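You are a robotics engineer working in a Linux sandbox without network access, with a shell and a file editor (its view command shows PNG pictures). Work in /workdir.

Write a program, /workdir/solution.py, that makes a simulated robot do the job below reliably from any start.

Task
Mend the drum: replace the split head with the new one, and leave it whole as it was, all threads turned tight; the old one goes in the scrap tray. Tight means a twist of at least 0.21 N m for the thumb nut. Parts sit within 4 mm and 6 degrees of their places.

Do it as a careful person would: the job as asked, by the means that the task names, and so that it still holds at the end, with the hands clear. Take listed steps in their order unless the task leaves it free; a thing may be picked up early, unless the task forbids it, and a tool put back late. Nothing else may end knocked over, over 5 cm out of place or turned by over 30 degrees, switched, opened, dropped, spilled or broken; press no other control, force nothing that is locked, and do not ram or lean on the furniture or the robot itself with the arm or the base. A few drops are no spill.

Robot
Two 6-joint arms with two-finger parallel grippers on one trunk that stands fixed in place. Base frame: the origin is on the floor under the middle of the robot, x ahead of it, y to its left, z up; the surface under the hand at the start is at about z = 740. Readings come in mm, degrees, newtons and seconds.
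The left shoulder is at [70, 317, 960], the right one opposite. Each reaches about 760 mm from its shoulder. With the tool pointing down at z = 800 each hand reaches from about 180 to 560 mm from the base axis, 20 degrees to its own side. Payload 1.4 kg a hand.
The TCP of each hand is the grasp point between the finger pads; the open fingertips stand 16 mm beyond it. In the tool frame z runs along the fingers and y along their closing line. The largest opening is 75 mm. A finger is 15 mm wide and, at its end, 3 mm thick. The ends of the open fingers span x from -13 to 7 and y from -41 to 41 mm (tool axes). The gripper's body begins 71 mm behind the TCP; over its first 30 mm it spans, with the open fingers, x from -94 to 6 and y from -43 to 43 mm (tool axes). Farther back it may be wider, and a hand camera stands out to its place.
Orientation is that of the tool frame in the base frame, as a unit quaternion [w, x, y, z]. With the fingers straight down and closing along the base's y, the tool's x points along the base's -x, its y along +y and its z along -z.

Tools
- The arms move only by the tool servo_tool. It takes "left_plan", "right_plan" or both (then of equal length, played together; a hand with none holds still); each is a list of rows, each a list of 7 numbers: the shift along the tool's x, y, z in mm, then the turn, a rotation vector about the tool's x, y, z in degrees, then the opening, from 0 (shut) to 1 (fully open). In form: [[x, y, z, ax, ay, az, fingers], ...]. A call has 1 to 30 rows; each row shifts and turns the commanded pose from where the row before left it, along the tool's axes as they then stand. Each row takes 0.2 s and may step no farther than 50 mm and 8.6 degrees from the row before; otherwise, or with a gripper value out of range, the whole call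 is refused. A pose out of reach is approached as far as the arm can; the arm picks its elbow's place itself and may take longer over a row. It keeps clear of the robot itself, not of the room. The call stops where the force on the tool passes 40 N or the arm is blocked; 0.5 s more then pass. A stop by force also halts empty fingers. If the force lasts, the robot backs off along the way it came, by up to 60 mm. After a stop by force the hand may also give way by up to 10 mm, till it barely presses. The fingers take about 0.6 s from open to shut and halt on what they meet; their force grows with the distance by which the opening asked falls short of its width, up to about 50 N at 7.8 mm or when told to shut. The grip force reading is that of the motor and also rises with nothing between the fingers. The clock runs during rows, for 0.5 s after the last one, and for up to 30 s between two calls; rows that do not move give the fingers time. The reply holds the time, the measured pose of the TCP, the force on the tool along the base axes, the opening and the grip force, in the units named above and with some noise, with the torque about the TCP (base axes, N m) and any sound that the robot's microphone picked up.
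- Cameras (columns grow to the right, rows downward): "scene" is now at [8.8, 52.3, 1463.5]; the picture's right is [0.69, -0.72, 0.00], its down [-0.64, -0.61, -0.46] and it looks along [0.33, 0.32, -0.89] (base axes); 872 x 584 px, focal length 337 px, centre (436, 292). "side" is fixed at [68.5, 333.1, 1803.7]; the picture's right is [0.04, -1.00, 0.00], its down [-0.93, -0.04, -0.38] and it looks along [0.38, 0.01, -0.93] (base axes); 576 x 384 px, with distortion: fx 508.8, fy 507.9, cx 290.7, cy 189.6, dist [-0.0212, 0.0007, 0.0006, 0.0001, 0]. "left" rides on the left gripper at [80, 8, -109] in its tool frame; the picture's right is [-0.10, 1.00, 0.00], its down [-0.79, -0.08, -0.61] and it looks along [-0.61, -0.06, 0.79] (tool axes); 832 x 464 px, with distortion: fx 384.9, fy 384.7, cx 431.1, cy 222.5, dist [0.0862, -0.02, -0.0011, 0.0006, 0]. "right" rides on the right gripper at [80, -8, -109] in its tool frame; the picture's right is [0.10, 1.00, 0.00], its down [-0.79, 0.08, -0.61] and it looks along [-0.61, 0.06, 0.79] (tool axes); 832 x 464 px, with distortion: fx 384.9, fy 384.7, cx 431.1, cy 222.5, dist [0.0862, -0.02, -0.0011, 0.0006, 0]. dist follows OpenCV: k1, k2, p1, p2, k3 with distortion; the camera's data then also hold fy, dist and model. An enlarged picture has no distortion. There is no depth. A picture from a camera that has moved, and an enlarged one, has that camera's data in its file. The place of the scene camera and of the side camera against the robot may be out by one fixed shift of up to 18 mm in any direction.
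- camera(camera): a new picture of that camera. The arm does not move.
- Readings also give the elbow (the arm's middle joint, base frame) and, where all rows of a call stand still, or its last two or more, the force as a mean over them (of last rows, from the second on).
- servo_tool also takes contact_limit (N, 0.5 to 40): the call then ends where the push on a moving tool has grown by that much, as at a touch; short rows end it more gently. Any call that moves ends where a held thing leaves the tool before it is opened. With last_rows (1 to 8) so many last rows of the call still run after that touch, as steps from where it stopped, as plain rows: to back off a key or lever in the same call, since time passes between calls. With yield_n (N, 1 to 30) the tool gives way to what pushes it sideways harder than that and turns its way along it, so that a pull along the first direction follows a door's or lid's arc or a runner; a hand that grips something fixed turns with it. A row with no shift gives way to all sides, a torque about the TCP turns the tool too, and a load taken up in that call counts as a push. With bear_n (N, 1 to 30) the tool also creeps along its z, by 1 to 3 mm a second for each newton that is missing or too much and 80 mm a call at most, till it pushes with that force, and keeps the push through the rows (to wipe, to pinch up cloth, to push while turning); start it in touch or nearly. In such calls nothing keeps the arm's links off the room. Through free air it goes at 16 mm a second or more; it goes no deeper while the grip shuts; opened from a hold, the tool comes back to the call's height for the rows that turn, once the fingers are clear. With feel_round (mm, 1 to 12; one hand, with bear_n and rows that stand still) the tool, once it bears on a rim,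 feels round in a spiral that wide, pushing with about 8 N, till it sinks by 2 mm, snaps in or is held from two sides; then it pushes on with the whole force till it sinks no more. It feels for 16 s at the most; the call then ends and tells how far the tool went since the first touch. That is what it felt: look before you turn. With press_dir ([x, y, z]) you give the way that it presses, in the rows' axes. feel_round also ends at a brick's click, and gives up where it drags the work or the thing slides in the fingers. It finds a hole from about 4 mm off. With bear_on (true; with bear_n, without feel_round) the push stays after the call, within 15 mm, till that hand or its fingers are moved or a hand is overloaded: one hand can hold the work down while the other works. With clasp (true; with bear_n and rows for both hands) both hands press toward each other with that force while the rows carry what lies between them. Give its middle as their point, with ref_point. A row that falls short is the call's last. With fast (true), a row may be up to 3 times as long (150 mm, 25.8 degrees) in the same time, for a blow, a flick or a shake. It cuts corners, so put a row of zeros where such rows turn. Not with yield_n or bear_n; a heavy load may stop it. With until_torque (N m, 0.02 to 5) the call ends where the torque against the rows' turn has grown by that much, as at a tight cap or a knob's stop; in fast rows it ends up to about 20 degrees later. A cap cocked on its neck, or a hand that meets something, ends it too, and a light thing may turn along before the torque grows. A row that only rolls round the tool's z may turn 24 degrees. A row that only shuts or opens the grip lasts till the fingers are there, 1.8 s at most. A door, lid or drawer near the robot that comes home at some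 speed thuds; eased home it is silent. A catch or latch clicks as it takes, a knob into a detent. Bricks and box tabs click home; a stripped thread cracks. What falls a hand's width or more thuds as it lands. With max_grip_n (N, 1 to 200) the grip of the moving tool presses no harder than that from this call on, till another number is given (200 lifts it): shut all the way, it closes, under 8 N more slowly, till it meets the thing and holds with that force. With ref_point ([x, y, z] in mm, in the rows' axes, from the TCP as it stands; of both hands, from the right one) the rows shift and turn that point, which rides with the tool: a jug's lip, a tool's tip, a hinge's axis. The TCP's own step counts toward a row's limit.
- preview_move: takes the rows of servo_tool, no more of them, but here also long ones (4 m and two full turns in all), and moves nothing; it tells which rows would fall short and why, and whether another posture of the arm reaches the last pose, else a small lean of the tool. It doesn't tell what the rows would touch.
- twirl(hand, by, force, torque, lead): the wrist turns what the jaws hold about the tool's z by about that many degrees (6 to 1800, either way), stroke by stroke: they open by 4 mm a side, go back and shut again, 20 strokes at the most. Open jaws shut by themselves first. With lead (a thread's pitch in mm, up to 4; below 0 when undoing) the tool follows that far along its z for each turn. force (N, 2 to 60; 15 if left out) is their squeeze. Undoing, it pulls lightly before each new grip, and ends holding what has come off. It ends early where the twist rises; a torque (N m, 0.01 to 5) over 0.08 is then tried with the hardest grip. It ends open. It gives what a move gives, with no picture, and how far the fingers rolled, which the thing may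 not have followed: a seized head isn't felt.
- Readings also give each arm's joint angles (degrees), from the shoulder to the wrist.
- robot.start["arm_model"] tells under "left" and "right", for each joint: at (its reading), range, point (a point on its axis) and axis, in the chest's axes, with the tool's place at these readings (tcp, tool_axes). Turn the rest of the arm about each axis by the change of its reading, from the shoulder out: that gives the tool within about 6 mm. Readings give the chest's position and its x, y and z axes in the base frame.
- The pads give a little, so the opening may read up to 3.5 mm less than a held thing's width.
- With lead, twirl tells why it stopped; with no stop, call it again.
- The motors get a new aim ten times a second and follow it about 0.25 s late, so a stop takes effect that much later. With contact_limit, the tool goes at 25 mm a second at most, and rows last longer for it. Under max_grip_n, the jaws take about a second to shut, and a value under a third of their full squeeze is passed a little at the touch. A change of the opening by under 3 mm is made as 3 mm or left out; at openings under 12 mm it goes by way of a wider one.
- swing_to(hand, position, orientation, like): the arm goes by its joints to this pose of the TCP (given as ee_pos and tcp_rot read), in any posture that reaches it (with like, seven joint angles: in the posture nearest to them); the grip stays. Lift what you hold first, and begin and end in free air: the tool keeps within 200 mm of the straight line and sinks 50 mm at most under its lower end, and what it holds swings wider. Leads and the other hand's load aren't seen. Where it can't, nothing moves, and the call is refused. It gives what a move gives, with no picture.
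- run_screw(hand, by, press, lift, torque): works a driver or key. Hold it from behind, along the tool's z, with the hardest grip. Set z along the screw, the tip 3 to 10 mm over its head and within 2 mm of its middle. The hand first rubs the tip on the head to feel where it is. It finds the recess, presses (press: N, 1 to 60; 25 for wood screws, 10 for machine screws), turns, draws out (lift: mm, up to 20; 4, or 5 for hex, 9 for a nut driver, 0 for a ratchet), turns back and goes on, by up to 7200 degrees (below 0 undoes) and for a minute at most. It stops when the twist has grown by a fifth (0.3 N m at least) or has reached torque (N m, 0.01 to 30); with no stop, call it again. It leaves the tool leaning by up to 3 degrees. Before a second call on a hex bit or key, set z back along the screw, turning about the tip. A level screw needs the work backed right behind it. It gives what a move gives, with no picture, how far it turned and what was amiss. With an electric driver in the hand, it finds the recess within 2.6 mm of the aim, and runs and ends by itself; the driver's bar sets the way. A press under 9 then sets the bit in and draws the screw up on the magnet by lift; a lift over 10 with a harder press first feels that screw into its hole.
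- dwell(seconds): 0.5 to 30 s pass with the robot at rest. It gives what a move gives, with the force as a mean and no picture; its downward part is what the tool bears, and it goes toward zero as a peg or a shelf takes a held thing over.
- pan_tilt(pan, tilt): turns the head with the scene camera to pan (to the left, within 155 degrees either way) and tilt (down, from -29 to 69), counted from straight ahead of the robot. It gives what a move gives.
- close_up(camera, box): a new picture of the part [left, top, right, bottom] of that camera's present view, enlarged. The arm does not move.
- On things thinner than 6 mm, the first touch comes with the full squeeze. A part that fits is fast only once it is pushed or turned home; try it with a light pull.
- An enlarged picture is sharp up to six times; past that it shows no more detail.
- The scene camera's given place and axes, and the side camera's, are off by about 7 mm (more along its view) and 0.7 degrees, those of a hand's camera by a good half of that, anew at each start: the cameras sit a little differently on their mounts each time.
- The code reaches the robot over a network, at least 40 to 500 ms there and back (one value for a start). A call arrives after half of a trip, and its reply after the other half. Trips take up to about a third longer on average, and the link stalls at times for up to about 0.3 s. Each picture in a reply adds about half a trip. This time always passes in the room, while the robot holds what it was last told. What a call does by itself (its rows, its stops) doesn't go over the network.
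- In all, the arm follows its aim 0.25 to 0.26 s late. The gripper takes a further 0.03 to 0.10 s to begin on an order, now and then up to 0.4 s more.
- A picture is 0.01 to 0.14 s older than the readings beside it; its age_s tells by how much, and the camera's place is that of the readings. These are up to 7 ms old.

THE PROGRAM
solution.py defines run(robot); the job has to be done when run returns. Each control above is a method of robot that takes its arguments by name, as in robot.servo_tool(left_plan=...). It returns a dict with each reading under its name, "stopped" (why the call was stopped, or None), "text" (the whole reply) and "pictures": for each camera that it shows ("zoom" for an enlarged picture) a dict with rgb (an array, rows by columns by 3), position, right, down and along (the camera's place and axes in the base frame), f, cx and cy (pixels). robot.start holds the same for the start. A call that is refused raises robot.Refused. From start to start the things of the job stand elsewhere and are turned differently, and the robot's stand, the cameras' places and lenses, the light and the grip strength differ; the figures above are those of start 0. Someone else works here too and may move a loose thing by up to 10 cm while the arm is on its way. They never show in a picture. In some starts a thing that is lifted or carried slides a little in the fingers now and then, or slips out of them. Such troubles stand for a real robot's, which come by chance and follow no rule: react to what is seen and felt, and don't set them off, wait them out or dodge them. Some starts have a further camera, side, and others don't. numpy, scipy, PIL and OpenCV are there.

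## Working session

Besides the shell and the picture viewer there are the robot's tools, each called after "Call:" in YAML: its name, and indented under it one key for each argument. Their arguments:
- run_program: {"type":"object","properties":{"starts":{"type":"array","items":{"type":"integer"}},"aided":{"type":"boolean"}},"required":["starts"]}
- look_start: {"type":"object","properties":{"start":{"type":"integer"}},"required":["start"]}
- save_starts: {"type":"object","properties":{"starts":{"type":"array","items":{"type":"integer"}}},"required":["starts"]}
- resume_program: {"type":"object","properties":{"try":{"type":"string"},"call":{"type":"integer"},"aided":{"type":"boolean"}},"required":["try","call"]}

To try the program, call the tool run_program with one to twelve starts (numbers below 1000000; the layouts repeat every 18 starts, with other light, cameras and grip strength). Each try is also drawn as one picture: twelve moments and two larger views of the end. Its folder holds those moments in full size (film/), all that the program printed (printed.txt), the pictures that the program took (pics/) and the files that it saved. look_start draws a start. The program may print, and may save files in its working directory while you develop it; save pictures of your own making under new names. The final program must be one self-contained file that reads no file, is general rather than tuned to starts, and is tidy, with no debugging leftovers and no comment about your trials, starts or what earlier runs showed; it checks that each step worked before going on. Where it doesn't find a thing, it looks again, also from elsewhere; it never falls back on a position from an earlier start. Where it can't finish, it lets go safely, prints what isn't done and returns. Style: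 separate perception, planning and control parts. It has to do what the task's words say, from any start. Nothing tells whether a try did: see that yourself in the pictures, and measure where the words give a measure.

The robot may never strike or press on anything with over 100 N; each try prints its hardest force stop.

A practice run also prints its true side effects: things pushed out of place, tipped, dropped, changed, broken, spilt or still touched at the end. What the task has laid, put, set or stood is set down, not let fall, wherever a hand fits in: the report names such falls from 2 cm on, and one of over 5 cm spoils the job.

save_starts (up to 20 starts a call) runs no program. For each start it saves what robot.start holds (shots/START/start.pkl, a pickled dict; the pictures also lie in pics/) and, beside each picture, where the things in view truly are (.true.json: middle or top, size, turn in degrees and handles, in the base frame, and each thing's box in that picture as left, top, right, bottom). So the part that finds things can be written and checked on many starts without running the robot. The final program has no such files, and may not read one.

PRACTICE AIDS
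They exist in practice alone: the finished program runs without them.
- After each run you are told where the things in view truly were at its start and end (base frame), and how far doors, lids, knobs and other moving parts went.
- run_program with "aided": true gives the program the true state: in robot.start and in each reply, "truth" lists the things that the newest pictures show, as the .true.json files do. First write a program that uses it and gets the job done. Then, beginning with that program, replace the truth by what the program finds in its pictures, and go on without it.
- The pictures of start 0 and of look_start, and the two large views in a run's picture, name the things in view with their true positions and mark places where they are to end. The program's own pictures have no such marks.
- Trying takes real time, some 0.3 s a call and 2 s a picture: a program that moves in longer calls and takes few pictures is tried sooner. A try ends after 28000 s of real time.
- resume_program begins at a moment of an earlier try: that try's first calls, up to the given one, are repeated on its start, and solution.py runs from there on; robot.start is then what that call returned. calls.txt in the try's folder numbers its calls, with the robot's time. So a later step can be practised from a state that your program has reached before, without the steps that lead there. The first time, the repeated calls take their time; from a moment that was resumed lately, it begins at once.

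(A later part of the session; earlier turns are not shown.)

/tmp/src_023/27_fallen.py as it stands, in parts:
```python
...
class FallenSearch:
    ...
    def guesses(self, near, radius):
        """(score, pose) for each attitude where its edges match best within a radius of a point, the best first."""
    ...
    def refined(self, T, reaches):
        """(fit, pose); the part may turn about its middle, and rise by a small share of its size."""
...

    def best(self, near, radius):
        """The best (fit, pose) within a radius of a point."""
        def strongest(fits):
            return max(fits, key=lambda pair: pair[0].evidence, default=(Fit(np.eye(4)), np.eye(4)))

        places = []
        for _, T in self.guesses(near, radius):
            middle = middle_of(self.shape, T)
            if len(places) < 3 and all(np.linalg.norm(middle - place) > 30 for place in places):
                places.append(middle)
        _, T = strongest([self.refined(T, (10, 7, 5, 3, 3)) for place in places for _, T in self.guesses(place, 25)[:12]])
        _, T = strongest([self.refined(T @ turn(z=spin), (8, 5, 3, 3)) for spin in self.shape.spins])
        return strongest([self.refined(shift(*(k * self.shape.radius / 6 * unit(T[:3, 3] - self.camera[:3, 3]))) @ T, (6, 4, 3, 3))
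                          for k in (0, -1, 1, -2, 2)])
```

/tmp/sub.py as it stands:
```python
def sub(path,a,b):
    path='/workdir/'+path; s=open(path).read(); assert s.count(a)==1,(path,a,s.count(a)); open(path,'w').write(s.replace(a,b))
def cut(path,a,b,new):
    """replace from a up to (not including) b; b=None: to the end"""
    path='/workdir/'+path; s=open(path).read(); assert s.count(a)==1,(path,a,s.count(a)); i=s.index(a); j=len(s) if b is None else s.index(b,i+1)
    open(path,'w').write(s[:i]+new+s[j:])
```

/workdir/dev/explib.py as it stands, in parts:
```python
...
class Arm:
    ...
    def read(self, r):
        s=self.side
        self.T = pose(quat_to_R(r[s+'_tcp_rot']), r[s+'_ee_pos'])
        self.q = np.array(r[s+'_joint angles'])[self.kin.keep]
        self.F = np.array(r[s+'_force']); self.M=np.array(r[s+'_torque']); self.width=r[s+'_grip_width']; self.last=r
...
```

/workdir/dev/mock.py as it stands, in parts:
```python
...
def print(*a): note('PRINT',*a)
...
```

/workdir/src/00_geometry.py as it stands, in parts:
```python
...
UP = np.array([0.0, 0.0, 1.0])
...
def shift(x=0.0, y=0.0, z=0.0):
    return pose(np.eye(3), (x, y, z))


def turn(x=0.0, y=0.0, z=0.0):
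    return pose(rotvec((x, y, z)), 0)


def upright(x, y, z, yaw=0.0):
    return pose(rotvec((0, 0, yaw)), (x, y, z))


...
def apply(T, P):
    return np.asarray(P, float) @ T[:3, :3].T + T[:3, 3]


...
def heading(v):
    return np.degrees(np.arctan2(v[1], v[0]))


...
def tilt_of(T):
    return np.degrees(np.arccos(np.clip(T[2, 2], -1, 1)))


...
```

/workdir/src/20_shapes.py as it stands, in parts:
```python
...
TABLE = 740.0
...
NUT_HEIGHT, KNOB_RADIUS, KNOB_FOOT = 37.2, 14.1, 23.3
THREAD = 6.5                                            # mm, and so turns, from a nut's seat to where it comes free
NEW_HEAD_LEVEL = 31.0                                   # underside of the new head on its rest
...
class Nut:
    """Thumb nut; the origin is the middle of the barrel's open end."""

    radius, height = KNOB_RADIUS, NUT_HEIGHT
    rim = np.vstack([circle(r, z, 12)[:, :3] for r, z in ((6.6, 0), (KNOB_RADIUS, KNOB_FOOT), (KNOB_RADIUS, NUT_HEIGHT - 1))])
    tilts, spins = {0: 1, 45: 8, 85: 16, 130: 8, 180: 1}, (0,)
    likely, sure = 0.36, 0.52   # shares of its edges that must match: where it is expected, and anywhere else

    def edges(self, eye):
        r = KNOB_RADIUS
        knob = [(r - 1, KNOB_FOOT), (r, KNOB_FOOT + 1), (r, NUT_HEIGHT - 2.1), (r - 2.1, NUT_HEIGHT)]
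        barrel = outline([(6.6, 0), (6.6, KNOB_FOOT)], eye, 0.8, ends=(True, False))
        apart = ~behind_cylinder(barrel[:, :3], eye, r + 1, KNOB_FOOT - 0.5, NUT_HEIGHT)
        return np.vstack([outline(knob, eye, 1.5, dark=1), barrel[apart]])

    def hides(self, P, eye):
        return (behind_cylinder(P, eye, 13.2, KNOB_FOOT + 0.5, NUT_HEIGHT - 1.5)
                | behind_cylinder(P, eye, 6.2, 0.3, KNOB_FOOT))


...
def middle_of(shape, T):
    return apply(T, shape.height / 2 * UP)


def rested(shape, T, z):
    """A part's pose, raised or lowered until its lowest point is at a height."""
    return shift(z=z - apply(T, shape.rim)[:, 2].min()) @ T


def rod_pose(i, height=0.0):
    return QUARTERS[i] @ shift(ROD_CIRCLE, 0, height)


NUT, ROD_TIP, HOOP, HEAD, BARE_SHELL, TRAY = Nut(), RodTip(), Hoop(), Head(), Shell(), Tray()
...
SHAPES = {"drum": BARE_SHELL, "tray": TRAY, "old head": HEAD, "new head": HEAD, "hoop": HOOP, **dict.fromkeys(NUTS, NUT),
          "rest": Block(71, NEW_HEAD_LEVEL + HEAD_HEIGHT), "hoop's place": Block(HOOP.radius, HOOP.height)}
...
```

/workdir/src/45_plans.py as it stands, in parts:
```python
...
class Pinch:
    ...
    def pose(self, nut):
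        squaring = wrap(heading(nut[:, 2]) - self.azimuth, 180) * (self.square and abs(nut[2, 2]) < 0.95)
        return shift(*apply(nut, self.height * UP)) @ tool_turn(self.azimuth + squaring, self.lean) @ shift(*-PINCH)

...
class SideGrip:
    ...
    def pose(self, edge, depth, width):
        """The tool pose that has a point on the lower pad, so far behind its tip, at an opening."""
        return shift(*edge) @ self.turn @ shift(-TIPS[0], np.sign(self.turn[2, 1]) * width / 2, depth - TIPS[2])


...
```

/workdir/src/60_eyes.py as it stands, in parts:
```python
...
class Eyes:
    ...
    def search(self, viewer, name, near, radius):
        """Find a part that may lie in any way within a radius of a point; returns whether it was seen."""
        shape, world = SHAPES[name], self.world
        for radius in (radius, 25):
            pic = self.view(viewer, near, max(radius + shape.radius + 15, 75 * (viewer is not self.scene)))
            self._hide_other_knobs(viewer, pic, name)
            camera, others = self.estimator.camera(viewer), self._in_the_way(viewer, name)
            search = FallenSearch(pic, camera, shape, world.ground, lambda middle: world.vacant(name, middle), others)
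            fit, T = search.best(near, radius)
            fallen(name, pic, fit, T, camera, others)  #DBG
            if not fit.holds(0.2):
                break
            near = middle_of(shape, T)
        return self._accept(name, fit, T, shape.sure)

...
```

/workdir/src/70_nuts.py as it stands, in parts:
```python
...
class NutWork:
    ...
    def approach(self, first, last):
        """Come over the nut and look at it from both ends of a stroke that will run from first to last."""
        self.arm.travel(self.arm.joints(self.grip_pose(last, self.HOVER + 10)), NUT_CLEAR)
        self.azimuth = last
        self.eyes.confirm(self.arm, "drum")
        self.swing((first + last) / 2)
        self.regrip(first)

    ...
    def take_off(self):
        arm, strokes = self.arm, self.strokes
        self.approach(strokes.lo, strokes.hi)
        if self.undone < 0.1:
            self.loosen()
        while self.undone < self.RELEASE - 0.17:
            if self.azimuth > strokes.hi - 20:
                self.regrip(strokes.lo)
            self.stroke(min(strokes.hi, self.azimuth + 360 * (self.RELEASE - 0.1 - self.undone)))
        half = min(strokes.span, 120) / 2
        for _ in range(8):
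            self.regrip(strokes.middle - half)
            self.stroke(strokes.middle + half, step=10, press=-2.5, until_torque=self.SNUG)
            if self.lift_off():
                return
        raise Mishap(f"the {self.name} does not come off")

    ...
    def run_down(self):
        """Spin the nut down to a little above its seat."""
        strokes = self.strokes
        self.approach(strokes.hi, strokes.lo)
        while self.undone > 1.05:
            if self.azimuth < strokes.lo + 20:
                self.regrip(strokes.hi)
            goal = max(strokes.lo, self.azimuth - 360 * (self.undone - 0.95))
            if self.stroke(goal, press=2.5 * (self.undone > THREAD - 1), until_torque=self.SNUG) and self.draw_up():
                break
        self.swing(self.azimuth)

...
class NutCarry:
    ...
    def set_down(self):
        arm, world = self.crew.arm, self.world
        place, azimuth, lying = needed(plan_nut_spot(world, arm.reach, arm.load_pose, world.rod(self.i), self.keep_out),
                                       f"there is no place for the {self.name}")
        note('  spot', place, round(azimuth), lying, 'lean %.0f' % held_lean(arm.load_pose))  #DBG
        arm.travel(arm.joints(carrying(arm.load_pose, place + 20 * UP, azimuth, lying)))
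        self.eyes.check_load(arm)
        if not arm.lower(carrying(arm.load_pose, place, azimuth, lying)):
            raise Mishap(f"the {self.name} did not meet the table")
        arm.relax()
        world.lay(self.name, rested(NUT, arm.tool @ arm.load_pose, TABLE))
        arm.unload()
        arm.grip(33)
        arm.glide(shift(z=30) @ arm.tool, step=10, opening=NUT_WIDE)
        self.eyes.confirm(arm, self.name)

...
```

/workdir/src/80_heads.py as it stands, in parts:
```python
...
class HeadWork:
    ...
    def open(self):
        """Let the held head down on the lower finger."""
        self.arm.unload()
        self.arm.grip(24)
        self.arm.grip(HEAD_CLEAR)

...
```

```bash
cd /workdir && grep -h "MISHAP" runs/02[0-5]*/notes.txt | cut -c1-230 | sed 's/# [0-9]* //' | sort | uniq -c | sort -rn | head -40
```

```text
      7 MISHAP stroke < run_down < fit_nuts | the first nut is not between the fingers
      7 MISHAP confirm < pick_up < fetch < fit_nuts | the first nut is not seen where it was
      7 MISHAP confirm < enter < take_from_shell < scrap_old_head | the drum is not seen where it was
      6 MISHAP needed < set_down < fetch < fit_nuts | there is no place for the first nut
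      5 MISHAP settle < regrip < run_down < fit_nuts | the fingers did not get round what they should grip
      3 MISHAP confirm < enter < take_from_rest < fit_new_head | the new head is not seen where it was
      2 MISHAP sits_well < fit_new_head | the new head is not seen on its seat
      2 MISHAP put_on < fit_hoop | the hoop does not go over the rods
      2 MISHAP let_go < swing < regrip < run_down < fit_nuts | the fingers did not come free of the fourth nut
      2 MISHAP enter < take_from_shell < scrap_old_head | the fingers did not get round the old head
      2 MISHAP confirm < enter < take < take_hoop < fit_hoop | the hoop is not seen where it was
      2 MISHAP confirm < approach < tighten < tighten_nuts | the drum is not seen where it was
      2 MISHAP check_load < lift < take_from_shell < scrap_old_head | the old head is not between the fingers
      2 MISHAP _send < play < travel < pick_up < fetch < fit_nuts | out of reach
      1 MISHAP stroke < lift_off < take_off < remove_nuts | the fourth nut is not between the fingers
      1 MISHAP stroke < draw_up < tighten < tighten_nuts | the second nut is not between the fingers
      1 MISHAP settle < regrip < take_off < remove_nuts | the fingers did not get round what they should grip
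      1 MISHAP settle < regrip < approach < run_down < fit_nuts | the fingers did not get round what they should grip
      1 MISHAP settle < pick_up < fetch < fit_nuts | the fingers did not get round what they should grip
      1 MISHAP play < swing < regrip < take_off < remove_nuts | a pose is beyond the left arm's reach
      1 MISHAP play < stroke < run_down < fit_nuts | a pose is beyond the left arm's reach
      1 MISHAP play < glide < let_go < swing < regrip < take_off < remove_nuts | a pose is beyond the left arm's reach
      1 MISHAP let_go < swing < regrip < take_off < remove_nuts | the fingers did not come free of the fourth nut
      1 MISHAP let_go < swing < regrip < draw_up < tighten < tighten_nuts | the fingers did not come free of the first nut
      1 MISHAP confirm < take < take_hoop < fit_hoop | the hoop has moved
      1 MISHAP confirm < set_down < remove_hoop | the hoop is not seen where it was
      1 MISHAP _send < play < travel < put_on < fit_hoop | stopped in row 5 (left hand): the held thing left the tool; the commanded pose is now the measured one
      1 MISHAP _send < play < stroke < tighten < tighten_nuts | stopped in row 11 (right hand): the held thing left the tool; the commanded pose is now the measured one
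      1 MISHAP _send < play < glide < settle < pick_up < fetch < fit_nuts | out of reach
      1 MISHAP _send < play < glide < let_go < swing < tighten < tighten_nuts | a pose is beyond the right arm's reach
      1 MISHAP _send < play < glide < hoist < take < take_hoop < fit_hoop | stopped in row 14 (left hand): the held thing left the tool; the commanded pose is now the measured one
      1 MISHAP _send < play < glide < hoist < take < remove_hoop | stopped in row 13 (left hand): the held thing left the tool; the commanded pose is now the measured one
```

```bash
cd /workdir && grep -l "no finger gets under" runs/*/printed.txt; for r in $(grep -l "no finger gets under" runs/*/printed.txt); do d=$(dirname $r); echo "== $d"; cat $r | cut -c1-200; grep -n "MISHAP\|held new head\|fallen new\|fitted new" $d/notes.txt | cut -c1-220 | tail -12; done; for d in runs/018_start1 runs/019_start2 runs/023_start41 runs/025_start38 runs/025_start44 runs/025_start58; do echo "== $d"; grep -B4 -A3 "held thing left" $d/notes.txt | cut -c1-200 | head -14; done
```

```text
runs/023_start36/printed.txt
runs/023_start44/printed.txt
== runs/023_start36
Trying again: the new head is not seen on its seat
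Stopped because the new head lies where no finger gets under it. Not done: lay the new head on the shell, put the hoop back, put the thumb nuts back, tighten the thumb nuts, check the drum.
467:MISHAP # 513 sits_well < fit_new_head | the new head is not seen on its seat
479: fitted new head 531 sup 0.56 n 335 [ 4.16 12.34  9.22 -7.64  2.93 -0.  ]
480: fallen new head # 532 sup 0.63 n 335 sur 0 est [390.3 362.  821.6] tilt 8 toward 113 true [384, 363, 818] -66 8
481: fallen new head # 533 sup 0.56 n 335 sur 0 est [391.5 363.  819.3] tilt 8 toward 114 true [384, 363, 818] -66 8
484: fallen new head # 537 sup 0.34 n 157 sur 1 est [353.6 383.8 782.6] tilt 28 toward 46 true [384, 363, 818] -66 8
485: fallen new head # 538 sup 0.29 n 169 sur 0 est [351.4 544.7 744.2] tilt 1 toward -179 true [384, 363, 818] -66 8
488: fallen new head # 541 sup 0.52 n 94 sur 0 est [407.5 388.6 801.9] tilt 9 toward 122 true [384, 363, 818] -66 8
489: fallen new head # 542 sup 0.33 n 112 sur 1 est [388.9 416.1 791.3] tilt 6 toward 112 true [384, 363, 818] -66 8
493: fallen new head # 545 sup 0.34 n 177 sur 1 est [350.3 381.5 787.6] tilt 30 toward 55 true [384, 363, 818] -66 8
494: fallen new head # 546 sup 0.46 n 82 sur 0 est [451.8 501.7 741.5] tilt 1 toward 82 true [384, 363, 818] -66 8
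500: fallen new head # 552 sup 0.52 n 300 sur 2 est [394.9 363.1 815.6] tilt 8 toward 122 true [384, 363, 818] -66 8
501: fallen new head # 553 sup 0.41 n 305 sur 1 est [394.8 362.8 814.7] tilt 9 toward 120 true [384, 363, 818] -66 8
== runs/023_start44
Trying again: the new head is not seen on its seat
Stopped because the new head lies where no finger gets under it. Not done: lay the new head on the shell, put the hoop back, put the thumb nuts back, tighten the thumb nuts, check the drum.
446: held new head # 497 sup 0.49 n 157 moved [-1.5  8.   1.   2.3 -0.   0.6] tilt 20.7 w 15.7 est [633.2 113.6 825.7] true [647, 99, 828] -152 22
451: held new head # 502 sup 0.49 n 153 moved [-0.1  0.   0.2  0.2 -0.  -0.3] tilt 12.5 w 15.7 est [409.    4.5 866.2] true [413, -10, 870] 144 15
457: held new head # 506 sup 0.47 n 114 moved [ 1.5 -0.1  2.2 -1.7  0.   0.1] tilt 16.4 w 15.4 est [402.9   3.4 841.4] true [409, -2, 845] 143 15
469: fitted new head 520 sup 0.57 n 360 [-3.86 -8.22  9.04  6.7  -2.05  0.  ]
470:MISHAP # 520 sits_well < fit_new_head | the new head is not seen on its seat
482: fitted new head 538 sup 0.57 n 360 [-3.99 -8.22  9.22  6.67 -2.01  0.  ]
483: fallen new head # 539 sup 0.67 n 360 sur 0 est [404.    2.3 818.8] tilt 7 toward -105 true [411, -3, 817] 143 7
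484: fallen new head # 540 sup 0.56 n 360 sur 0 est [404.6   2.4 818.3] tilt 7 toward -102 true [411, -3, 817] 143 7
487: fallen new head # 543 sup 0.43 n 284 sur 0 est [405.2   1.9 819.5] tilt 8 toward -126 true [411, -3, 817] 143 7
488: fallen new head # 544 sup 0.39 n 246 sur 3 est [407.8  -4.5 809. ] tilt 8 toward -127 true [411, -3, 817] 143 7
== runs/018_start1
   back miss [-0.25  1.02 -0.02] bias [-0.32  0.15  3.11]
   stroke 120.0 astray [  2.41 -17.93] end miss [-4.42 -1.51 -0.45] w 28.5 M [-0.05 -0.02 -0.05] F [-5.5  6.7 -1.3]
 look drum 2 # 127 sup 0.67 n 269 sur 0.6 d [ 0.6  0.1 -0.3  0.1  0.1 -0.1] est [415.5  20.2] 4.5 true ([419.0, 16.0, 783.0], -129.0, 0)
   back miss [ 0.48 -0.53 -0.2 ] bias [-0.19 -0.36  3.12]
   # 130 servo_tool stopped in row 6 (left hand): the held thing left the tool; the commanded pose is now the measured one ['stopped in row 6 (left hand): the held thing left the tool; the commanded p
   stroke 104.9 astray [  1.49 -17.58] end miss [-16.54  -5.06  -5.21] w 25.0 M [-0.01 -0.04 -0.01] F [1.1 0.1 0.5]
 look drum 2 # 132 sup 0.70 n 209 sur 13.2 d [-0.   2.7 -0.1 -0.   0.   3.5] est [416.4  20. ] 4.4 true ([418.0, 18.0, 783.0], -126.0, 0)
   back miss [-10.98  -3.39  -4.51] bias [0. 0. 0.]
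--
   back miss [-0.56 -0.5  -0.63] bias [-0.54  0.43 -1.76]
   stroke 209.7 astray [ -8.55 -14.76] end miss [ 6.45  0.19 -0.07] w 28.0 M [ 0.01 -0.05 -0.04] F [ 6.5  2.2 -0.1]
 look drum 2 # 379 sup 0.32 n 688 sur 0.2 d [-0.2  0.1 -0.1  0.  -0.   0. ] est [411.8  23.5] 8.4 true ([414.0, 18.0, 783.0], -126.0, 0)
   back miss [-0.17 -0.77  1.17] bias [-0.26  0.68 -1.45]
   # 382 servo_tool stopped in row 7 (right hand): the held thing left the tool; the commanded pose is now the measured one ['stopped in row 7 (right hand): the held thing left the tool; the commanded
== runs/019_start2
  core l 0 # 454 sup 0.49 n 38 sur 1 d [-0.9 -0.2 -0.  -0. ]
   hoop miss [-0.97  1.14  1.84]
 held hoop # 457 sup 0.50 n 171 moved [-2.6 -0.  -0.4 -0.9 -1.5 -0.9] tilt 2.7 w 3.5 est [482.   75.8 847.5] true [487, 76, 847] -36 2
   route 1 0.0
   # 458 servo_tool ['stopped in row 9 (left hand): the held thing left the tool; the commanded pose is now the measured one']
MISHAP # 458 _send < play < travel < set_down < remove_hoop | stopped in row 9 (left hand): the held thing left the tool; the commanded pose is now the measured one
   route 0 0.0
 look drum s 0.4 # 463 sup 0.51 n 577 sur 7 d [ 1.5 -2.9  1.7  2.2] est [484.   70.4] 94.0 
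  core s 0 # 463 sup 0.72 n 223 sur 1 d [ 0.7 -0.2  0.1  0.5]
--
   enter miss [ 2.16  3.39 -6.47] [-0.4  6.  -1.5]
 held old head # 484 sup 0.45 n 93 moved [ 3.2 -2.9  5.3 -2.   0.  -2.4] tilt 13.0 w 6.8 est [478.8  65.1 835.7] true [488, 67, 842] -37 7
 look tray s 0.4 # 486 sup 0.47 n 359 sur 1 d [ 0.  -0.1 -0.4 -0. ] est [738.5 -89.6] 48.1 true [739, -88, 755] -42 0
   route 2 0.0
== runs/023_start41
  core s 0 # 954 sup 0.67 n 338 sur 0 d [ 0.  -0.1 -0.  -0.1]
   stroke -52.0 -> 0.08  homing [-0.  0.] end miss [-4.46 -1.39 -0.2 ] w 27.9 Mz 0.42 F [-1.5 -1.3  0.7]
 look drum s 0.4 # 956 sup 0.45 n 1073 sur 0 d [-0.   0.2 -0.2 -0. ] est [355.9 -67.8] 2.1 true [347, -66, 783] -133 0
  core s 0 # 956 sup 0.70 n 369 sur 0 d [-0.1 -0.1  0.  -0. ]
   # 957 servo_tool ['stopped in row 11 (right hand): the held thing left the tool; the commanded pose is now the measured one']
MISHAP # 957 _send < play < stroke < tighten < tighten_nuts | stopped in row 11 (right hand): the held thing left the tool; the commanded pose is now the measured one
   route 1 0.0
   travel r miss [-0.19 -0.02  0.   -0.    0.59 -0.31] fr [0.19 0.6  0.46 0.46 0.36 0.48] sag [-0.02 -0.01 -0.04 -0.05  0.05 -0.04]
 look drum s 0.4 # 963 sup 0.48 n 1112 sur 0 d [ 0.1 -0.   0.1  0. ] est [355.8 -67.8] 2.0 
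== runs/025_start38
   travel l miss [ 0.13 -0.1  -0.07  0.26  0.12 -0.07] fr [0.23 0.74 0.44 0.33 0.37 0.28] sag [ 0.05 -0.06  0.08 -0.06  0.01  0.03]
 look drum l 0.4 # 504 sup 0.36 n 426 sur 3 d [-1.5 -2.  -1.  -0.1] est [485.9  66.6] 1.8 true [488, 64, 783] -43 0
  core l 0 # 504 sup 0.54 n 47 sur 4 d [-2.1  0.5 -0.1 -0. ]
   settle miss [-0.33  0.84  0.24] lead [0 0 0]
   # 506 servo_tool ['stopped in row 13 (left hand): the held thing left the tool; the commanded pose is now the measured one']
MISHAP # 506 _send < play < glide < hoist < take < remove_hoop | stopped in row 13 (left hand): the held thing left the tool; the commanded pose is now the measured one
   route 0 32.0
   travel l miss [ 0.24  0.2  -0.15  0.05 -0.31 -0.  ] fr [0.27 0.68 0.45 0.39 0.33 0.28] sag [ 0.07 -0.06  0.09 -0.09 -0.02  0.03]
 look drum s 0.4 # 513 sup 0.45 n 580 sur 5 d [ 0.4  2.1 -1.4  1.8] est [484.7  66.7] 1.8 
== runs/025_start44
   route 0 32.0
   travel l miss [ 0.04 -0.34  1.3   0.03  0.43 -0.16] fr [0.29 0.6  0.48 0.48 0.29 0.31] sag [ 0.15 -0.12 -0.03 -0.15 -0.15  0.12]
 look hoop l 0.4 # 504 sup 0.55 n 302 sur 2 d [-1.4 -1.4  0.2 -0. ] est [660.5 334.2] 62.4 true [663, 328, 752] -73 0
   settle miss [ 0.34 -2.28 -2.01] lead [0 0 0]
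   # 506 servo_tool ['stopped in row 14 (left hand): the held thing left the tool; the commanded pose is now the measured one']
MISHAP # 506 _send < play < glide < hoist < take < take_hoop < fit_hoop | stopped in row 14 (left hand): the held thing left the tool; the commanded pose is now the measured one
   anchor moved [ 0.03 -0.04  0.85 -0.73  0.08  0.03]
   route 0 32.0
   travel l miss [-0.04  0.26  0.05  0.23 -0.11  0.24] fr [0.28 0.56 0.57 0.45 0.28 0.35] sag [ 0.15 -0.1   0.03 -0.13 -0.16  0.14]
== runs/025_start58
 held hoop # 493 sup 0.41 n 149 moved [-4.  -0.1 -0.9  0.7  0.8 -1.4] tilt 1.2 w 2.8 est [655.  302.  789.6] true [648, 307, 787] -66 2
 look drum s 0.4 # 494 sup 0.57 n 583 sur 2 d [-0.6  0.3 -0.7 -0. ] est [387.2 -34.1] 6.6 true [383, -29, 783] -128 0
  core s 0 # 494 sup 0.72 n 225 sur 0 d [0.1 0.  0.1 0. ]
   route 2 32.0
   # 496 servo_tool ['stopped in row 5 (left hand): the held thing left the tool; the commanded pose is now the measured one']
MISHAP # 496 _send < play < travel < put_on < fit_hoop | stopped in row 5 (left hand): the held thing left the tool; the commanded pose is now the measured one
   anchor moved [-0.01  0.11  0.16 -0.53 -0.05  0.08]
   route 0 32.0
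   travel l miss [-0.37  0.54  0.31 -0.11 -0.26 -0.11] fr [0.17 0.84 0.62 0.36 0.25 0.32] sag [ 0.02 -0.03 -0.08 -0.25 -0.06 -0.06]
```

```bash
cd /workdir && cat > /tmp/e.py <<'EOF'
exec(open('/tmp/sub.py').read())
sub('src/20_shapes.py',"""    tilts, spins = {0: 1, 45: 8, 85: 16, 130: 8, 180: 1}, (0,)
""","""    tilts, spins = {0: 1, 40: 8, NUT_LYING: 16, 100: 8, 135: 8, 180: 1}, (0,)
""")
sub('src/20_shapes.py',"""THREAD = 6.5 ""","""NUT_LYING = 72.0                                        # tilt of a nut that lies on its side
THREAD = 6.5 """)
sub('src/20_shapes.py','''def rod_pose(i, height=0.0):''','''def nut_at_rest(T):
    """How a nut comes to stand or lie on the table when it is let go in a pose."""
    if 45 < tilt_of(T) < 125:
        T = upright(*apply(T, KNOB_FOOT * UP), heading(T[:, 2])) @ turn(y=NUT_LYING) @ shift(z=-KNOB_FOOT)
    return rested(NUT, T, TABLE)


def rod_pose(i, height=0.0):''')
sub('src/70_nuts.py',"rested(NUT, arm.tool @ arm.load_pose, TABLE))","nut_at_rest(arm.tool @ arm.load_pose))")
sub('src/27_fallen.py','''    def best(self, near, radius):
        """The best (fit, pose) within a radius of a point."""''','''    def best(self, near, radius, hints=()):
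        """The best (fit, pose) within a radius of a point; hints are poses that are worth trying."""''')
sub('src/27_fallen.py','''        _, T = strongest([self.refined(T, (10, 7, 5, 3, 3)) for place in places for _, T in self.guesses(place, 25)[:12]])
''','''        starts = [*hints, *(T for place in places for _, T in self.guesses(place, 25)[:12])]
        _, T = strongest([self.refined(T, (10, 7, 5, 3, 3)) for T in starts])
''')
sub('src/60_eyes.py','''        shape, world = SHAPES[name], self.world
        for radius in (radius, 25):''','''        shape, world, hints = SHAPES[name], self.world, []
        for radius in (radius, 25):''')
sub('src/60_eyes.py',"search.best(near, radius)","search.best(near, radius, hints)")
sub('src/60_eyes.py',"            near = middle_of(shape, T)\n","            near, hints = middle_of(shape, T), [T]\n")
EOF
python3 /tmp/e.py && cat > final.sh <<'EOF'
#!/bin/bash
# the self-contained program, without the development lines
cd /workdir; cat src/*.py | grep -v '#DBG$' > "${1:-solution.py}"
python3 dev/lint.py "${1:-solution.py}"
EOF
cat > dev/lint.py <<'EOF'
import ast,sys,builtins,collections,re
src=open(sys.argv[1]).read(); t=ast.parse(src)
loads=collections.Counter(); stores=collections.Counter(); attrs=collections.Counter(); astores=collections.Counter(); defs=[]
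for n in ast.walk(t):
    if isinstance(n,ast.Name): (loads if isinstance(n.ctx,ast.Load) else stores)[n.id]+=1
    elif isinstance(n,ast.Attribute): (attrs if isinstance(n.ctx,ast.Load) else astores)[n.attr]+=1
    elif isinstance(n,(ast.FunctionDef,ast.ClassDef)): defs.append(n.name)
    elif isinstance(n,ast.arg): stores[n.arg]+=1
    elif isinstance(n,ast.alias): stores[(n.asname or n.name).split('.')[0]]+=1
    elif isinstance(n,ast.ExceptHandler) and n.name: stores[n.name]+=1
print('undefined',[k for k in loads if k not in stores and k not in defs and not hasattr(builtins,k)])
print('unused defs',[d for d in defs if not loads[d] and not attrs[d] and not d.startswith('__') and d!='run'])
print('unused names',[k for k in stores if not loads[k] and not attrs[k] and k!='_'])
print('unused attrs',[k for k in astores if not attrs[k]])
for f in ast.walk(t):
    if isinstance(f,ast.FunctionDef):
        ld={n.id for n in ast.walk(f) if isinstance(n,ast.Name) and isinstance(n.ctx,ast.Load)}
        st={n.id for n in ast.walk(f) if isinstance(n,ast.Name) and isinstance(n.ctx,ast.Store)}|{a.arg for a in f.args.args}
        u=st-ld-{'_','self','cls'}
        if u: print('  unused in',f.name,u)
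L=src.split('\n'); print(len(L),'lines;',sum(len(l)>120 for l in L),'over 120;',sum(len(l)>130 for l in L),'over 130; longest',max(map(len,L)))
EOF
bash final.sh /tmp/final.py; cat dev/mockall.sh
```

```text
undefined []
unused defs []
unused names []
unused attrs []
  unused in hides {'eye'}
  unused in edges {'eye'}
  unused in edges {'eye'}
  unused in edges {'eye'}
  unused in hides {'eye'}
  unused in take_off {'arm'}
3133 lines; 39 over 120; 5 over 130; longest 138
cd /workdir; export OMP_NUM_THREADS=1 OPENBLAS_NUM_THREADS=1; (python3 dev/mock.py 0 2 4 6 8 10 13 15 17 > /tmp/a.txt &  python3 dev/mock.py 1 3 5 7 9 12 14 16 > /tmp/b.txt; wait); cat /tmp/a.txt /tmp/b.txt | cut -c1-1000
```

```bash
cd /workdir && python3 - <<'EOF'
exec(open('/tmp/sub.py').read())
sub('src/70_nuts.py',"        arm, strokes = self.arm, self.strokes\n        self.approach(strokes.lo, strokes.hi)","        strokes = self.strokes\n        self.approach(strokes.lo, strokes.hi)")
EOF
bash build.sh dev/lib4.py && export OMP_NUM_THREADS=1 OPENBLAS_NUM_THREADS=1; (python3 dev/mock.py 0 > /tmp/a.txt & python3 dev/mock.py 1 > /tmp/b.txt; wait); cat /tmp/a.txt /tmp/b.txt | cut -c1-300; cd /workdir; bash build.sh dev/lib4.py; tail -3 solution.py | cut -c1-100
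```

```text
0 t 1459 cpu 17 llllrlllllllllllll 
1 t 1666 cpu 30 lllrlllllrrllllllr 
        note(_tb.format_exc()); raise
    finally: _pickle.dump(LOG,open('log.pkl','wb')); note('END t',Logged.time,'real %.0f cpu %.0f'%(
def main(robot): Job(robot).do()
```

Call:
run_program:
  starts: [216,217,218,219,220,221,222,223,224,225,226,227]
  aided: false

```text
start 216: the program ran to its end; ended at 1911 s after 1063 calls; force stops 0; side effects: none; picture: runs/027_start216/film.png
truly, at the start (base frame, mm): new head middle [545.0, 660.0, 779.0], turned -63.0 degrees; drum hoop middle [390.0, 350.0, 821.0], turned -90.0 degrees; thumb nut middle [460.0, 280.0, 831.0], turned -90.0 degrees; thumb nut middle [460.0, 420.0, 831.0], turned -90.0 degrees; thumb nut middle [320.0, 420.0, 831.0], turned -90.0 degrees; thumb nut middle [320.0, 280.0, 831.0], turned -90.0 degrees; split head middle [390.0, 350.0, 809.0], turned -90.0 degrees; scrap tray top [451.0, 56.0, 744.0], turned -92.0 degrees; scrap tray middle [451.0, 56.0, 755.0], turned -92.0 degrees; small drum shell middle [390.0, 350.0, 783.0], turned -90.0 degrees
truly, at the end (base frame, mm): new head middle [386.0, 357.0, 809.0], turned -19.0 degrees; drum hoop middle [387.0, 358.0, 821.0], turned -96.0 degrees; thumb nut middle [450.0, 281.0, 830.0], turned 24.0 degrees; thumb nut middle [463.0, 421.0, 830.0], turned 124.0 degrees; thumb nut middle [323.0, 433.0, 830.0], turned 69.0 degrees; thumb nut middle [311.0, 294.0, 831.0], turned 172.0 degrees; split head middle [472.0, 82.0, 752.0], turned -110.0 degrees; scrap tray top [451.0, 56.0, 744.0], turned -92.0 degrees; small drum shell middle [387.0, 357.0, 783.0], turned -95.0 degrees
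The drum is mended.

start 217: the program ran to its end; ended at 2528 s after 1162 calls; force stops 0; side effects: none; picture: runs/027_start217/film.png
truly, at the start (base frame, mm): new head middle [609.0, 120.0, 779.0], turned -131.0 degrees; drum hoop middle [417.0, 7.0, 821.0], turned -135.0 degrees; thumb nut middle [417.0, -92.0, 831.0], turned -135.0 degrees; thumb nut middle [516.0, 7.0, 831.0], turned -135.0 degrees; thumb nut middle [417.0, 106.0, 831.0], turned -135.0 degrees; thumb nut middle [318.0, 7.0, 831.0], turned -135.0 degrees; split head middle [417.0, 7.0, 809.0], turned -135.0 degrees; scrap tray top [258.0, -286.0, 744.0], turned -137.0 degrees; small drum shell middle [417.0, 7.0, 783.0], turned -135.0 degrees; scrap tray middle [258.0, -286.0, 755.0], turned -137.0 degrees
truly, at the end (base frame, mm): new head middle [423.0, 14.0, 809.0], turned -167.0 degrees; drum hoop middle [424.0, 13.0, 821.0], turned -139.0 degrees; thumb nut middle [415.0, -84.0, 830.0], turned 103.0 degrees; thumb nut middle [522.0, 7.0, 830.0], turned 141.0 degrees; thumb nut middle [431.0, 113.0, 831.0], turned -149.0 degrees; thumb nut middle [324.0, 22.0, 830.0], turned 131.0 degrees; split head middle [247.0, -295.0, 752.0], turned -169.0 degrees; scrap tray top [258.0, -286.0, 744.0], turned -137.0 degrees; scrap tray middle [258.0, -286.0, 755.0], turned -137.0 degrees
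The drum is mended.

start 218: the program ran to its end; ended at 2405 s after 1318 calls; force stops 0; side effects: none; picture: runs/027_start218/film.png
truly, at the start (base frame, mm): new head middle [409.0, 398.0, 779.0], turned -10.0 degrees; drum hoop middle [488.0, 64.0, 821.0], turned -45.0 degrees; thumb nut middle [587.0, 64.0, 831.0], turned -45.0 degrees; thumb nut middle [488.0, 163.0, 831.0], turned -45.0 degrees; thumb nut middle [389.0, 64.0, 831.0], turned -45.0 degrees; thumb nut middle [488.0, -35.0, 831.0], turned -45.0 degrees; split head middle [488.0, 64.0, 809.0], turned -45.0 degrees; scrap tray top [739.0, -88.0, 744.0], turned -42.0 degrees; head rest middle [409.0, 398.0, 762.0], turned -10.0 degrees; small drum shell middle [488.0, 64.0, 783.0], turned -45.0 degrees
truly, at the end (base frame, mm): new head middle [491.0, 66.0, 809.0], turned -41.0 degrees; drum hoop middle [490.0, 65.0, 821.0], turned -50.0 degrees; thumb nut middle [590.0, 56.0, 830.0], turned -165.0 degrees; thumb nut middle [501.0, 164.0, 831.0], turned -119.0 degrees; thumb nut middle [393.0, 74.0, 830.0], turned 151.0 degrees; thumb nut middle [482.0, -33.0, 830.0], turned 162.0 degrees; split head middle [768.0, -83.0, 752.0], turned -12.0 degrees; scrap tray top [739.0, -88.0, 744.0], turned -42.0 degrees; head rest middle [409.0, 398.0, 762.0], turned -10.0 degrees; harmonica middle [-201.0, -739.0, 860.0], turned 125.0 degrees
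The drum is mended.

start 219: the program ran to its end; ended at 2172 s after 1184 calls; force stops 0; side effects: none; picture: runs/027_start219/film.png
truly, at the start (base frame, mm): new head middle [689.0, 92.0, 779.0], turned -117.0 degrees; drum hoop middle [417.0, 7.0, 821.0], turned -135.0 degrees; thumb nut middle [417.0, -92.0, 831.0], turned -135.0 degrees; thumb nut middle [516.0, 7.0, 831.0], turned -135.0 degrees; thumb nut middle [417.0, 106.0, 831.0], turned -135.0 degrees; thumb nut middle [318.0, 7.0, 831.0], turned -135.0 degrees; split head middle [417.0, 7.0, 809.0], turned -135.0 degrees; scrap tray top [243.0, -276.0, 744.0], turned -144.0 degrees; scrap tray middle [243.0, -276.0, 755.0], turned -144.0 degrees; small drum shell middle [417.0, 7.0, 783.0], turned -135.0 degrees; leaflet middle [737.0, -241.0, 873.0], turned -136.0 degrees
truly, at the end (base frame, mm): new head middle [422.0, 9.0, 809.0], turned -106.0 degrees; drum hoop middle [423.0, 10.0, 821.0], turned -135.0 degrees; thumb nut middle [422.0, -90.0, 830.0], turned 104.0 degrees; thumb nut middle [520.0, 9.0, 830.0], turned 63.0 degrees; thumb nut middle [421.0, 108.0, 831.0], turned 35.0 degrees; thumb nut middle [322.0, 8.0, 830.0], turned 107.0 degrees; split head middle [234.0, -304.0, 752.0], turned -175.0 degrees; scrap tray top [243.0, -276.0, 744.0], turned -144.0 degrees; scrap tray middle [243.0, -276.0, 755.0], turned -144.0 degrees
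Trying again: stopped in row 4 (left hand): the held thing left the tool; the commanded pose is now the measured one
The drum is mended.

start 220: the program ran to its end; ended at 2499 s after 1103 calls; force stops 0; side effects: none; picture: runs/027_start220/film.png
truly, at the start (base frame, mm): new head middle [641.0, 64.0, 779.0], turned -154.0 degrees; drum hoop middle [382.0, -28.0, 821.0], turned -135.0 degrees; thumb nut middle [382.0, -127.0, 831.0], turned -135.0 degrees; thumb nut middle [481.0, -28.0, 831.0], turned -135.0 degrees; thumb nut middle [382.0, 71.0, 831.0], turned -135.0 degrees; thumb nut middle [283.0, -28.0, 831.0], turned -135.0 degrees; split head middle [382.0, -28.0, 809.0], turned -135.0 degrees; scrap tray top [262.0, -305.0, 744.0], turned -161.0 degrees; scrap tray middle [262.0, -305.0, 755.0], turned -161.0 degrees; small drum shell middle [382.0, -28.0, 783.0], turned -135.0 degrees; leaflet middle [706.0, -272.0, 873.0], turned -135.0 degrees
truly, at the end (base frame, mm): new head middle [382.0, -31.0, 809.0], turned -162.0 degrees; drum hoop middle [381.0, -29.0, 821.0], turned -144.0 degrees; thumb nut middle [368.0, -129.0, 831.0], turned -168.0 degrees; thumb nut middle [481.0, -46.0, 830.0], turned 83.0 degrees; thumb nut middle [398.0, 67.0, 830.0], turned 14.0 degrees; thumb nut middle [285.0, -16.0, 830.0], turned 122.0 degrees; split head middle [257.0, -335.0, 752.0], turned -169.0 degrees; scrap tray top [262.0, -305.0, 744.0], turned -161.0 degrees; scrap tray middle [262.0, -305.0, 755.0], turned -161.0 degrees
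The drum is mended.

start 221: the program ran to its end; ended at 2068 s after 1051 calls; force stops 0; side effects: none; picture: runs/027_start221/film.png
truly, at the start (base frame, mm): new head middle [682.0, 12.0, 779.0], turned -157.0 degrees; drum hoop middle [346.0, -64.0, 821.0], turned -135.0 degrees; thumb nut middle [346.0, -163.0, 831.0], turned -135.0 degrees; thumb nut middle [445.0, -64.0, 831.0], turned -135.0 degrees; thumb nut middle [346.0, 35.0, 831.0], turned -135.0 degrees; thumb nut middle [247.0, -64.0, 831.0], turned -135.0 degrees; split head middle [346.0, -64.0, 809.0], turned -135.0 degrees; scrap tray top [295.0, -348.0, 744.0], turned -123.0 degrees; small drum shell middle [346.0, -64.0, 783.0], turned -135.0 degrees; scrap tray middle [295.0, -348.0, 755.0], turned -123.0 degrees; leaflet middle [672.0, -327.0, 873.0], turned -136.0 degrees
truly, at the end (base frame, mm): new head middle [350.0, -66.0, 809.0], turned 140.0 degrees; drum hoop middle [350.0, -64.0, 821.0], turned -136.0 degrees; thumb nut middle [348.0, -164.0, 831.0], turned -113.0 degrees; thumb nut middle [449.0, -68.0, 830.0], turned 64.0 degrees; thumb nut middle [352.0, 34.0, 830.0], turned 32.0 degrees; thumb nut middle [251.0, -63.0, 830.0], turned 88.0 degrees; split head middle [293.0, -362.0, 752.0], turned -125.0 degrees; scrap tray top [295.0, -348.0, 744.0], turned -123.0 degrees; scrap tray middle [295.0, -348.0, 755.0], turned -123.0 degrees
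The drum is mended.

start 222: the program ran to its end; ended at 2073 s after 1117 calls; force stops 0; side effects: none; picture: runs/027_start222/film.png
truly, at the start (base frame, mm): new head middle [684.0, 114.0, 779.0], turned -110.0 degrees; drum hoop middle [417.0, -64.0, 821.0], turned -135.0 degrees; thumb nut middle [417.0, -163.0, 831.0], turned -135.0 degrees; thumb nut middle [516.0, -64.0, 831.0], turned -135.0 degrees; thumb nut middle [417.0, 35.0, 831.0], turned -135.0 degrees; thumb nut middle [318.0, -64.0, 831.0], turned -135.0 degrees; split head middle [417.0, -64.0, 809.0], turned -135.0 degrees; scrap tray top [245.0, -366.0, 744.0], turned -126.0 degrees; small drum shell middle [417.0, -64.0, 783.0], turned -135.0 degrees; scrap tray middle [245.0, -366.0, 755.0], turned -126.0 degrees; leaflet middle [682.0, -374.0, 873.0], turned -136.0 degrees
truly, at the end (base frame, mm): new head middle [423.0, -61.0, 809.0], turned 168.0 degrees; drum hoop middle [425.0, -61.0, 821.0], turned -139.0 degrees; thumb nut middle [416.0, -158.0, 830.0], turned -177.0 degrees; thumb nut middle [522.0, -67.0, 830.0], turned 82.0 degrees; thumb nut middle [431.0, 39.0, 830.0], turned 67.0 degrees; thumb nut middle [325.0, -52.0, 831.0], turned 29.0 degrees; split head middle [263.0, -346.0, 752.0], turned -146.0 degrees; scrap tray top [245.0, -366.0, 744.0], turned -126.0 degrees; scrap tray middle [245.0, -366.0, 755.0], turned -126.0 degrees
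Trying again: stopped in row 10 (left hand): the held thing left the tool; the commanded pose is now the measured one
The drum is mended.

start 223: the program ran to its end; ended at 2366 s after 1163 calls; force stops 0; side effects: none; picture: runs/027_start223/film.png
truly, at the start (base frame, mm): new head middle [754.0, 116.0, 779.0], turned -96.0 degrees; drum hoop middle [417.0, 7.0, 821.0], turned -135.0 degrees; thumb nut middle [417.0, -92.0, 831.0], turned -135.0 degrees; thumb nut middle [516.0, 7.0, 831.0], turned -135.0 degrees; thumb nut middle [417.0, 106.0, 831.0], turned -135.0 degrees; thumb nut middle [318.0, 7.0, 831.0], turned -135.0 degrees; split head middle [417.0, 7.0, 809.0], turned -135.0 degrees; scrap tray top [287.0, -236.0, 744.0], turned -141.0 degrees; scrap tray middle [287.0, -236.0, 755.0], turned -141.0 degrees; small drum shell middle [417.0, 7.0, 783.0], turned -135.0 degrees; leaflet middle [659.0, -284.0, 873.0], turned -136.0 degrees
truly, at the end (base frame, mm): new head middle [422.0, 12.0, 809.0], turned -63.0 degrees; drum hoop middle [421.0, 11.0, 821.0], turned -141.0 degrees; thumb nut middle [412.0, -87.0, 830.0], turned 136.0 degrees; thumb nut middle [521.0, 1.0, 830.0], turned 150.0 degrees; thumb nut middle [433.0, 110.0, 831.0], turned -152.0 degrees; thumb nut middle [324.0, 22.0, 830.0], turned 173.0 degrees; split head middle [285.0, -271.0, 752.0], turned -160.0 degrees; scrap tray top [287.0, -236.0, 744.0], turned -141.0 degrees; scrap tray middle [287.0, -236.0, 755.0], turned -141.0 degrees
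The drum is mended.

start 224: the program ran to its end; ended at 2175 s after 1189 calls; force stops 0; side effects: none; picture: runs/027_start224/film.png
truly, at the start (base frame, mm): new head middle [646.0, 101.0, 779.0], turned -155.0 degrees; drum hoop middle [417.0, 7.0, 821.0], turned -135.0 degrees; thumb nut middle [417.0, -92.0, 831.0], turned -135.0 degrees; thumb nut middle [516.0, 7.0, 831.0], turned -135.0 degrees; thumb nut middle [417.0, 106.0, 831.0], turned -135.0 degrees; thumb nut middle [318.0, 7.0, 831.0], turned -135.0 degrees; split head middle [417.0, 7.0, 809.0], turned -135.0 degrees; scrap tray top [273.0, -304.0, 744.0], turned -126.0 degrees; scrap tray middle [273.0, -304.0, 755.0], turned -126.0 degrees; small drum shell middle [417.0, 7.0, 783.0], turned -135.0 degrees
truly, at the end (base frame, mm): new head middle [422.0, 7.0, 809.0], turned 175.0 degrees; drum hoop middle [421.0, 6.0, 821.0], turned -137.0 degrees; thumb nut middle [419.0, -93.0, 830.0], turned 101.0 degrees; thumb nut middle [521.0, 3.0, 830.0], turned 136.0 degrees; thumb nut middle [425.0, 105.0, 831.0], turned -177.0 degrees; thumb nut middle [323.0, 9.0, 830.0], turned 80.0 degrees; split head middle [269.0, -330.0, 752.0], turned -166.0 degrees; scrap tray top [273.0, -304.0, 744.0], turned -126.0 degrees; scrap tray middle [273.0, -304.0, 755.0], turned -126.0 degrees
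The drum is mended.

start 225: the program ran to its end; ended at 2427 s after 1135 calls; force stops 0; side effects: none; picture: runs/027_start225/film.png
truly, at the start (base frame, mm): new head middle [655.0, 129.0, 779.0], turned -139.0 degrees; drum hoop middle [417.0, 7.0, 821.0], turned -135.0 degrees; thumb nut middle [417.0, -92.0, 831.0], turned -135.0 degrees; thumb nut middle [516.0, 7.0, 831.0], turned -135.0 degrees; thumb nut middle [417.0, 106.0, 831.0], turned -135.0 degrees; thumb nut middle [318.0, 7.0, 831.0], turned -135.0 degrees; split head middle [417.0, 7.0, 809.0], turned -135.0 degrees; scrap tray top [264.0, -261.0, 744.0], turned -105.0 degrees; small drum shell middle [417.0, 7.0, 783.0], turned -135.0 degrees; scrap tray middle [264.0, -261.0, 755.0], turned -105.0 degrees; leaflet middle [674.0, -283.0, 873.0], turned -131.0 degrees
truly, at the end (base frame, mm): new head middle [418.0, 10.0, 809.0], turned 173.0 degrees; drum hoop middle [417.0, 10.0, 821.0], turned -141.0 degrees; thumb nut middle [408.0, -88.0, 830.0], turned 165.0 degrees; thumb nut middle [517.0, 0.0, 830.0], turned 112.0 degrees; thumb nut middle [429.0, 109.0, 831.0], turned 127.0 degrees; thumb nut middle [320.0, 21.0, 830.0], turned 51.0 degrees; split head middle [249.0, -283.0, 752.0], turned 173.0 degrees; scrap tray top [264.0, -261.0, 744.0], turned -105.0 degrees; scrap tray middle [264.0, -261.0, 755.0], turned -105.0 degrees
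The drum is mended.

start 226: the program ran to its end; ended at 2127 s after 1211 calls; force stops 0; side effects: none; picture: runs/027_start226/film.png
truly, at the start (base frame, mm): new head middle [698.0, 212.0, 779.0], turned -156.0 degrees; drum hoop middle [417.0, 7.0, 821.0], turned -135.0 degrees; thumb nut middle [417.0, -92.0, 831.0], turned -135.0 degrees; thumb nut middle [516.0, 7.0, 831.0], turned -135.0 degrees; thumb nut middle [417.0, 106.0, 831.0], turned -135.0 degrees; thumb nut middle [318.0, 7.0, 831.0], turned -135.0 degrees; split head middle [417.0, 7.0, 809.0], turned -135.0 degrees; scrap tray top [242.0, -243.0, 744.0], turned -149.0 degrees; small drum shell middle [417.0, 7.0, 783.0], turned -135.0 degrees; scrap tray middle [242.0, -243.0, 755.0], turned -149.0 degrees; leaflet middle [717.0, -242.0, 873.0], turned -140.0 degrees
truly, at the end (base frame, mm): new head middle [422.0, 6.0, 809.0], turned 170.0 degrees; drum hoop middle [422.0, 7.0, 821.0], turned -138.0 degrees; thumb nut middle [416.0, -92.0, 831.0], turned -145.0 degrees; thumb nut middle [520.0, 1.0, 830.0], turned 111.0 degrees; thumb nut middle [427.0, 106.0, 830.0], turned 95.0 degrees; thumb nut middle [323.0, 13.0, 830.0], turned 85.0 degrees; split head middle [235.0, -278.0, 752.0], turned -173.0 degrees; scrap tray top [242.0, -243.0, 744.0], turned -149.0 degrees; scrap tray middle [242.0, -243.0, 755.0], turned -149.0 degrees
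Trying again: stopped in row 6 (right hand): the held thing left the tool; the commanded pose is now the measured one
The drum is mended.

start 227: the program ran to its end; ended at 2160 s after 1158 calls; force stops 0; side effects: none; picture: runs/027_start227/film.png
truly, at the start (base frame, mm): new head middle [694.0, 165.0, 779.0], turned -107.0 degrees; drum hoop middle [417.0, 7.0, 821.0], turned -135.0 degrees; thumb nut middle [417.0, -92.0, 831.0], turned -135.0 degrees; thumb nut middle [516.0, 7.0, 831.0], turned -135.0 degrees; thumb nut middle [417.0, 106.0, 831.0], turned -135.0 degrees; thumb nut middle [318.0, 7.0, 831.0], turned -135.0 degrees; split head middle [417.0, 7.0, 809.0], turned -135.0 degrees; scrap tray top [313.0, -302.0, 744.0], turned -128.0 degrees; small drum shell middle [417.0, 7.0, 783.0], turned -135.0 degrees; scrap tray middle [313.0, -302.0, 755.0], turned -128.0 degrees
truly, at the end (base frame, mm): new head middle [419.0, 13.0, 809.0], turned -160.0 degrees; drum hoop middle [418.0, 12.0, 821.0], turned -142.0 degrees; thumb nut middle [407.0, -86.0, 830.0], turned 98.0 degrees; thumb nut middle [518.0, 0.0, 830.0], turned 155.0 degrees; thumb nut middle [432.0, 111.0, 831.0], turned -177.0 degrees; thumb nut middle [321.0, 25.0, 830.0], turned 29.0 degrees; split head middle [315.0, -330.0, 752.0], turned -156.0 degrees; scrap tray top [313.0, -302.0, 744.0], turned -128.0 degrees; scrap tray middle [313.0, -302.0, 755.0], turned -128.0 degrees
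The drum is mended.
```

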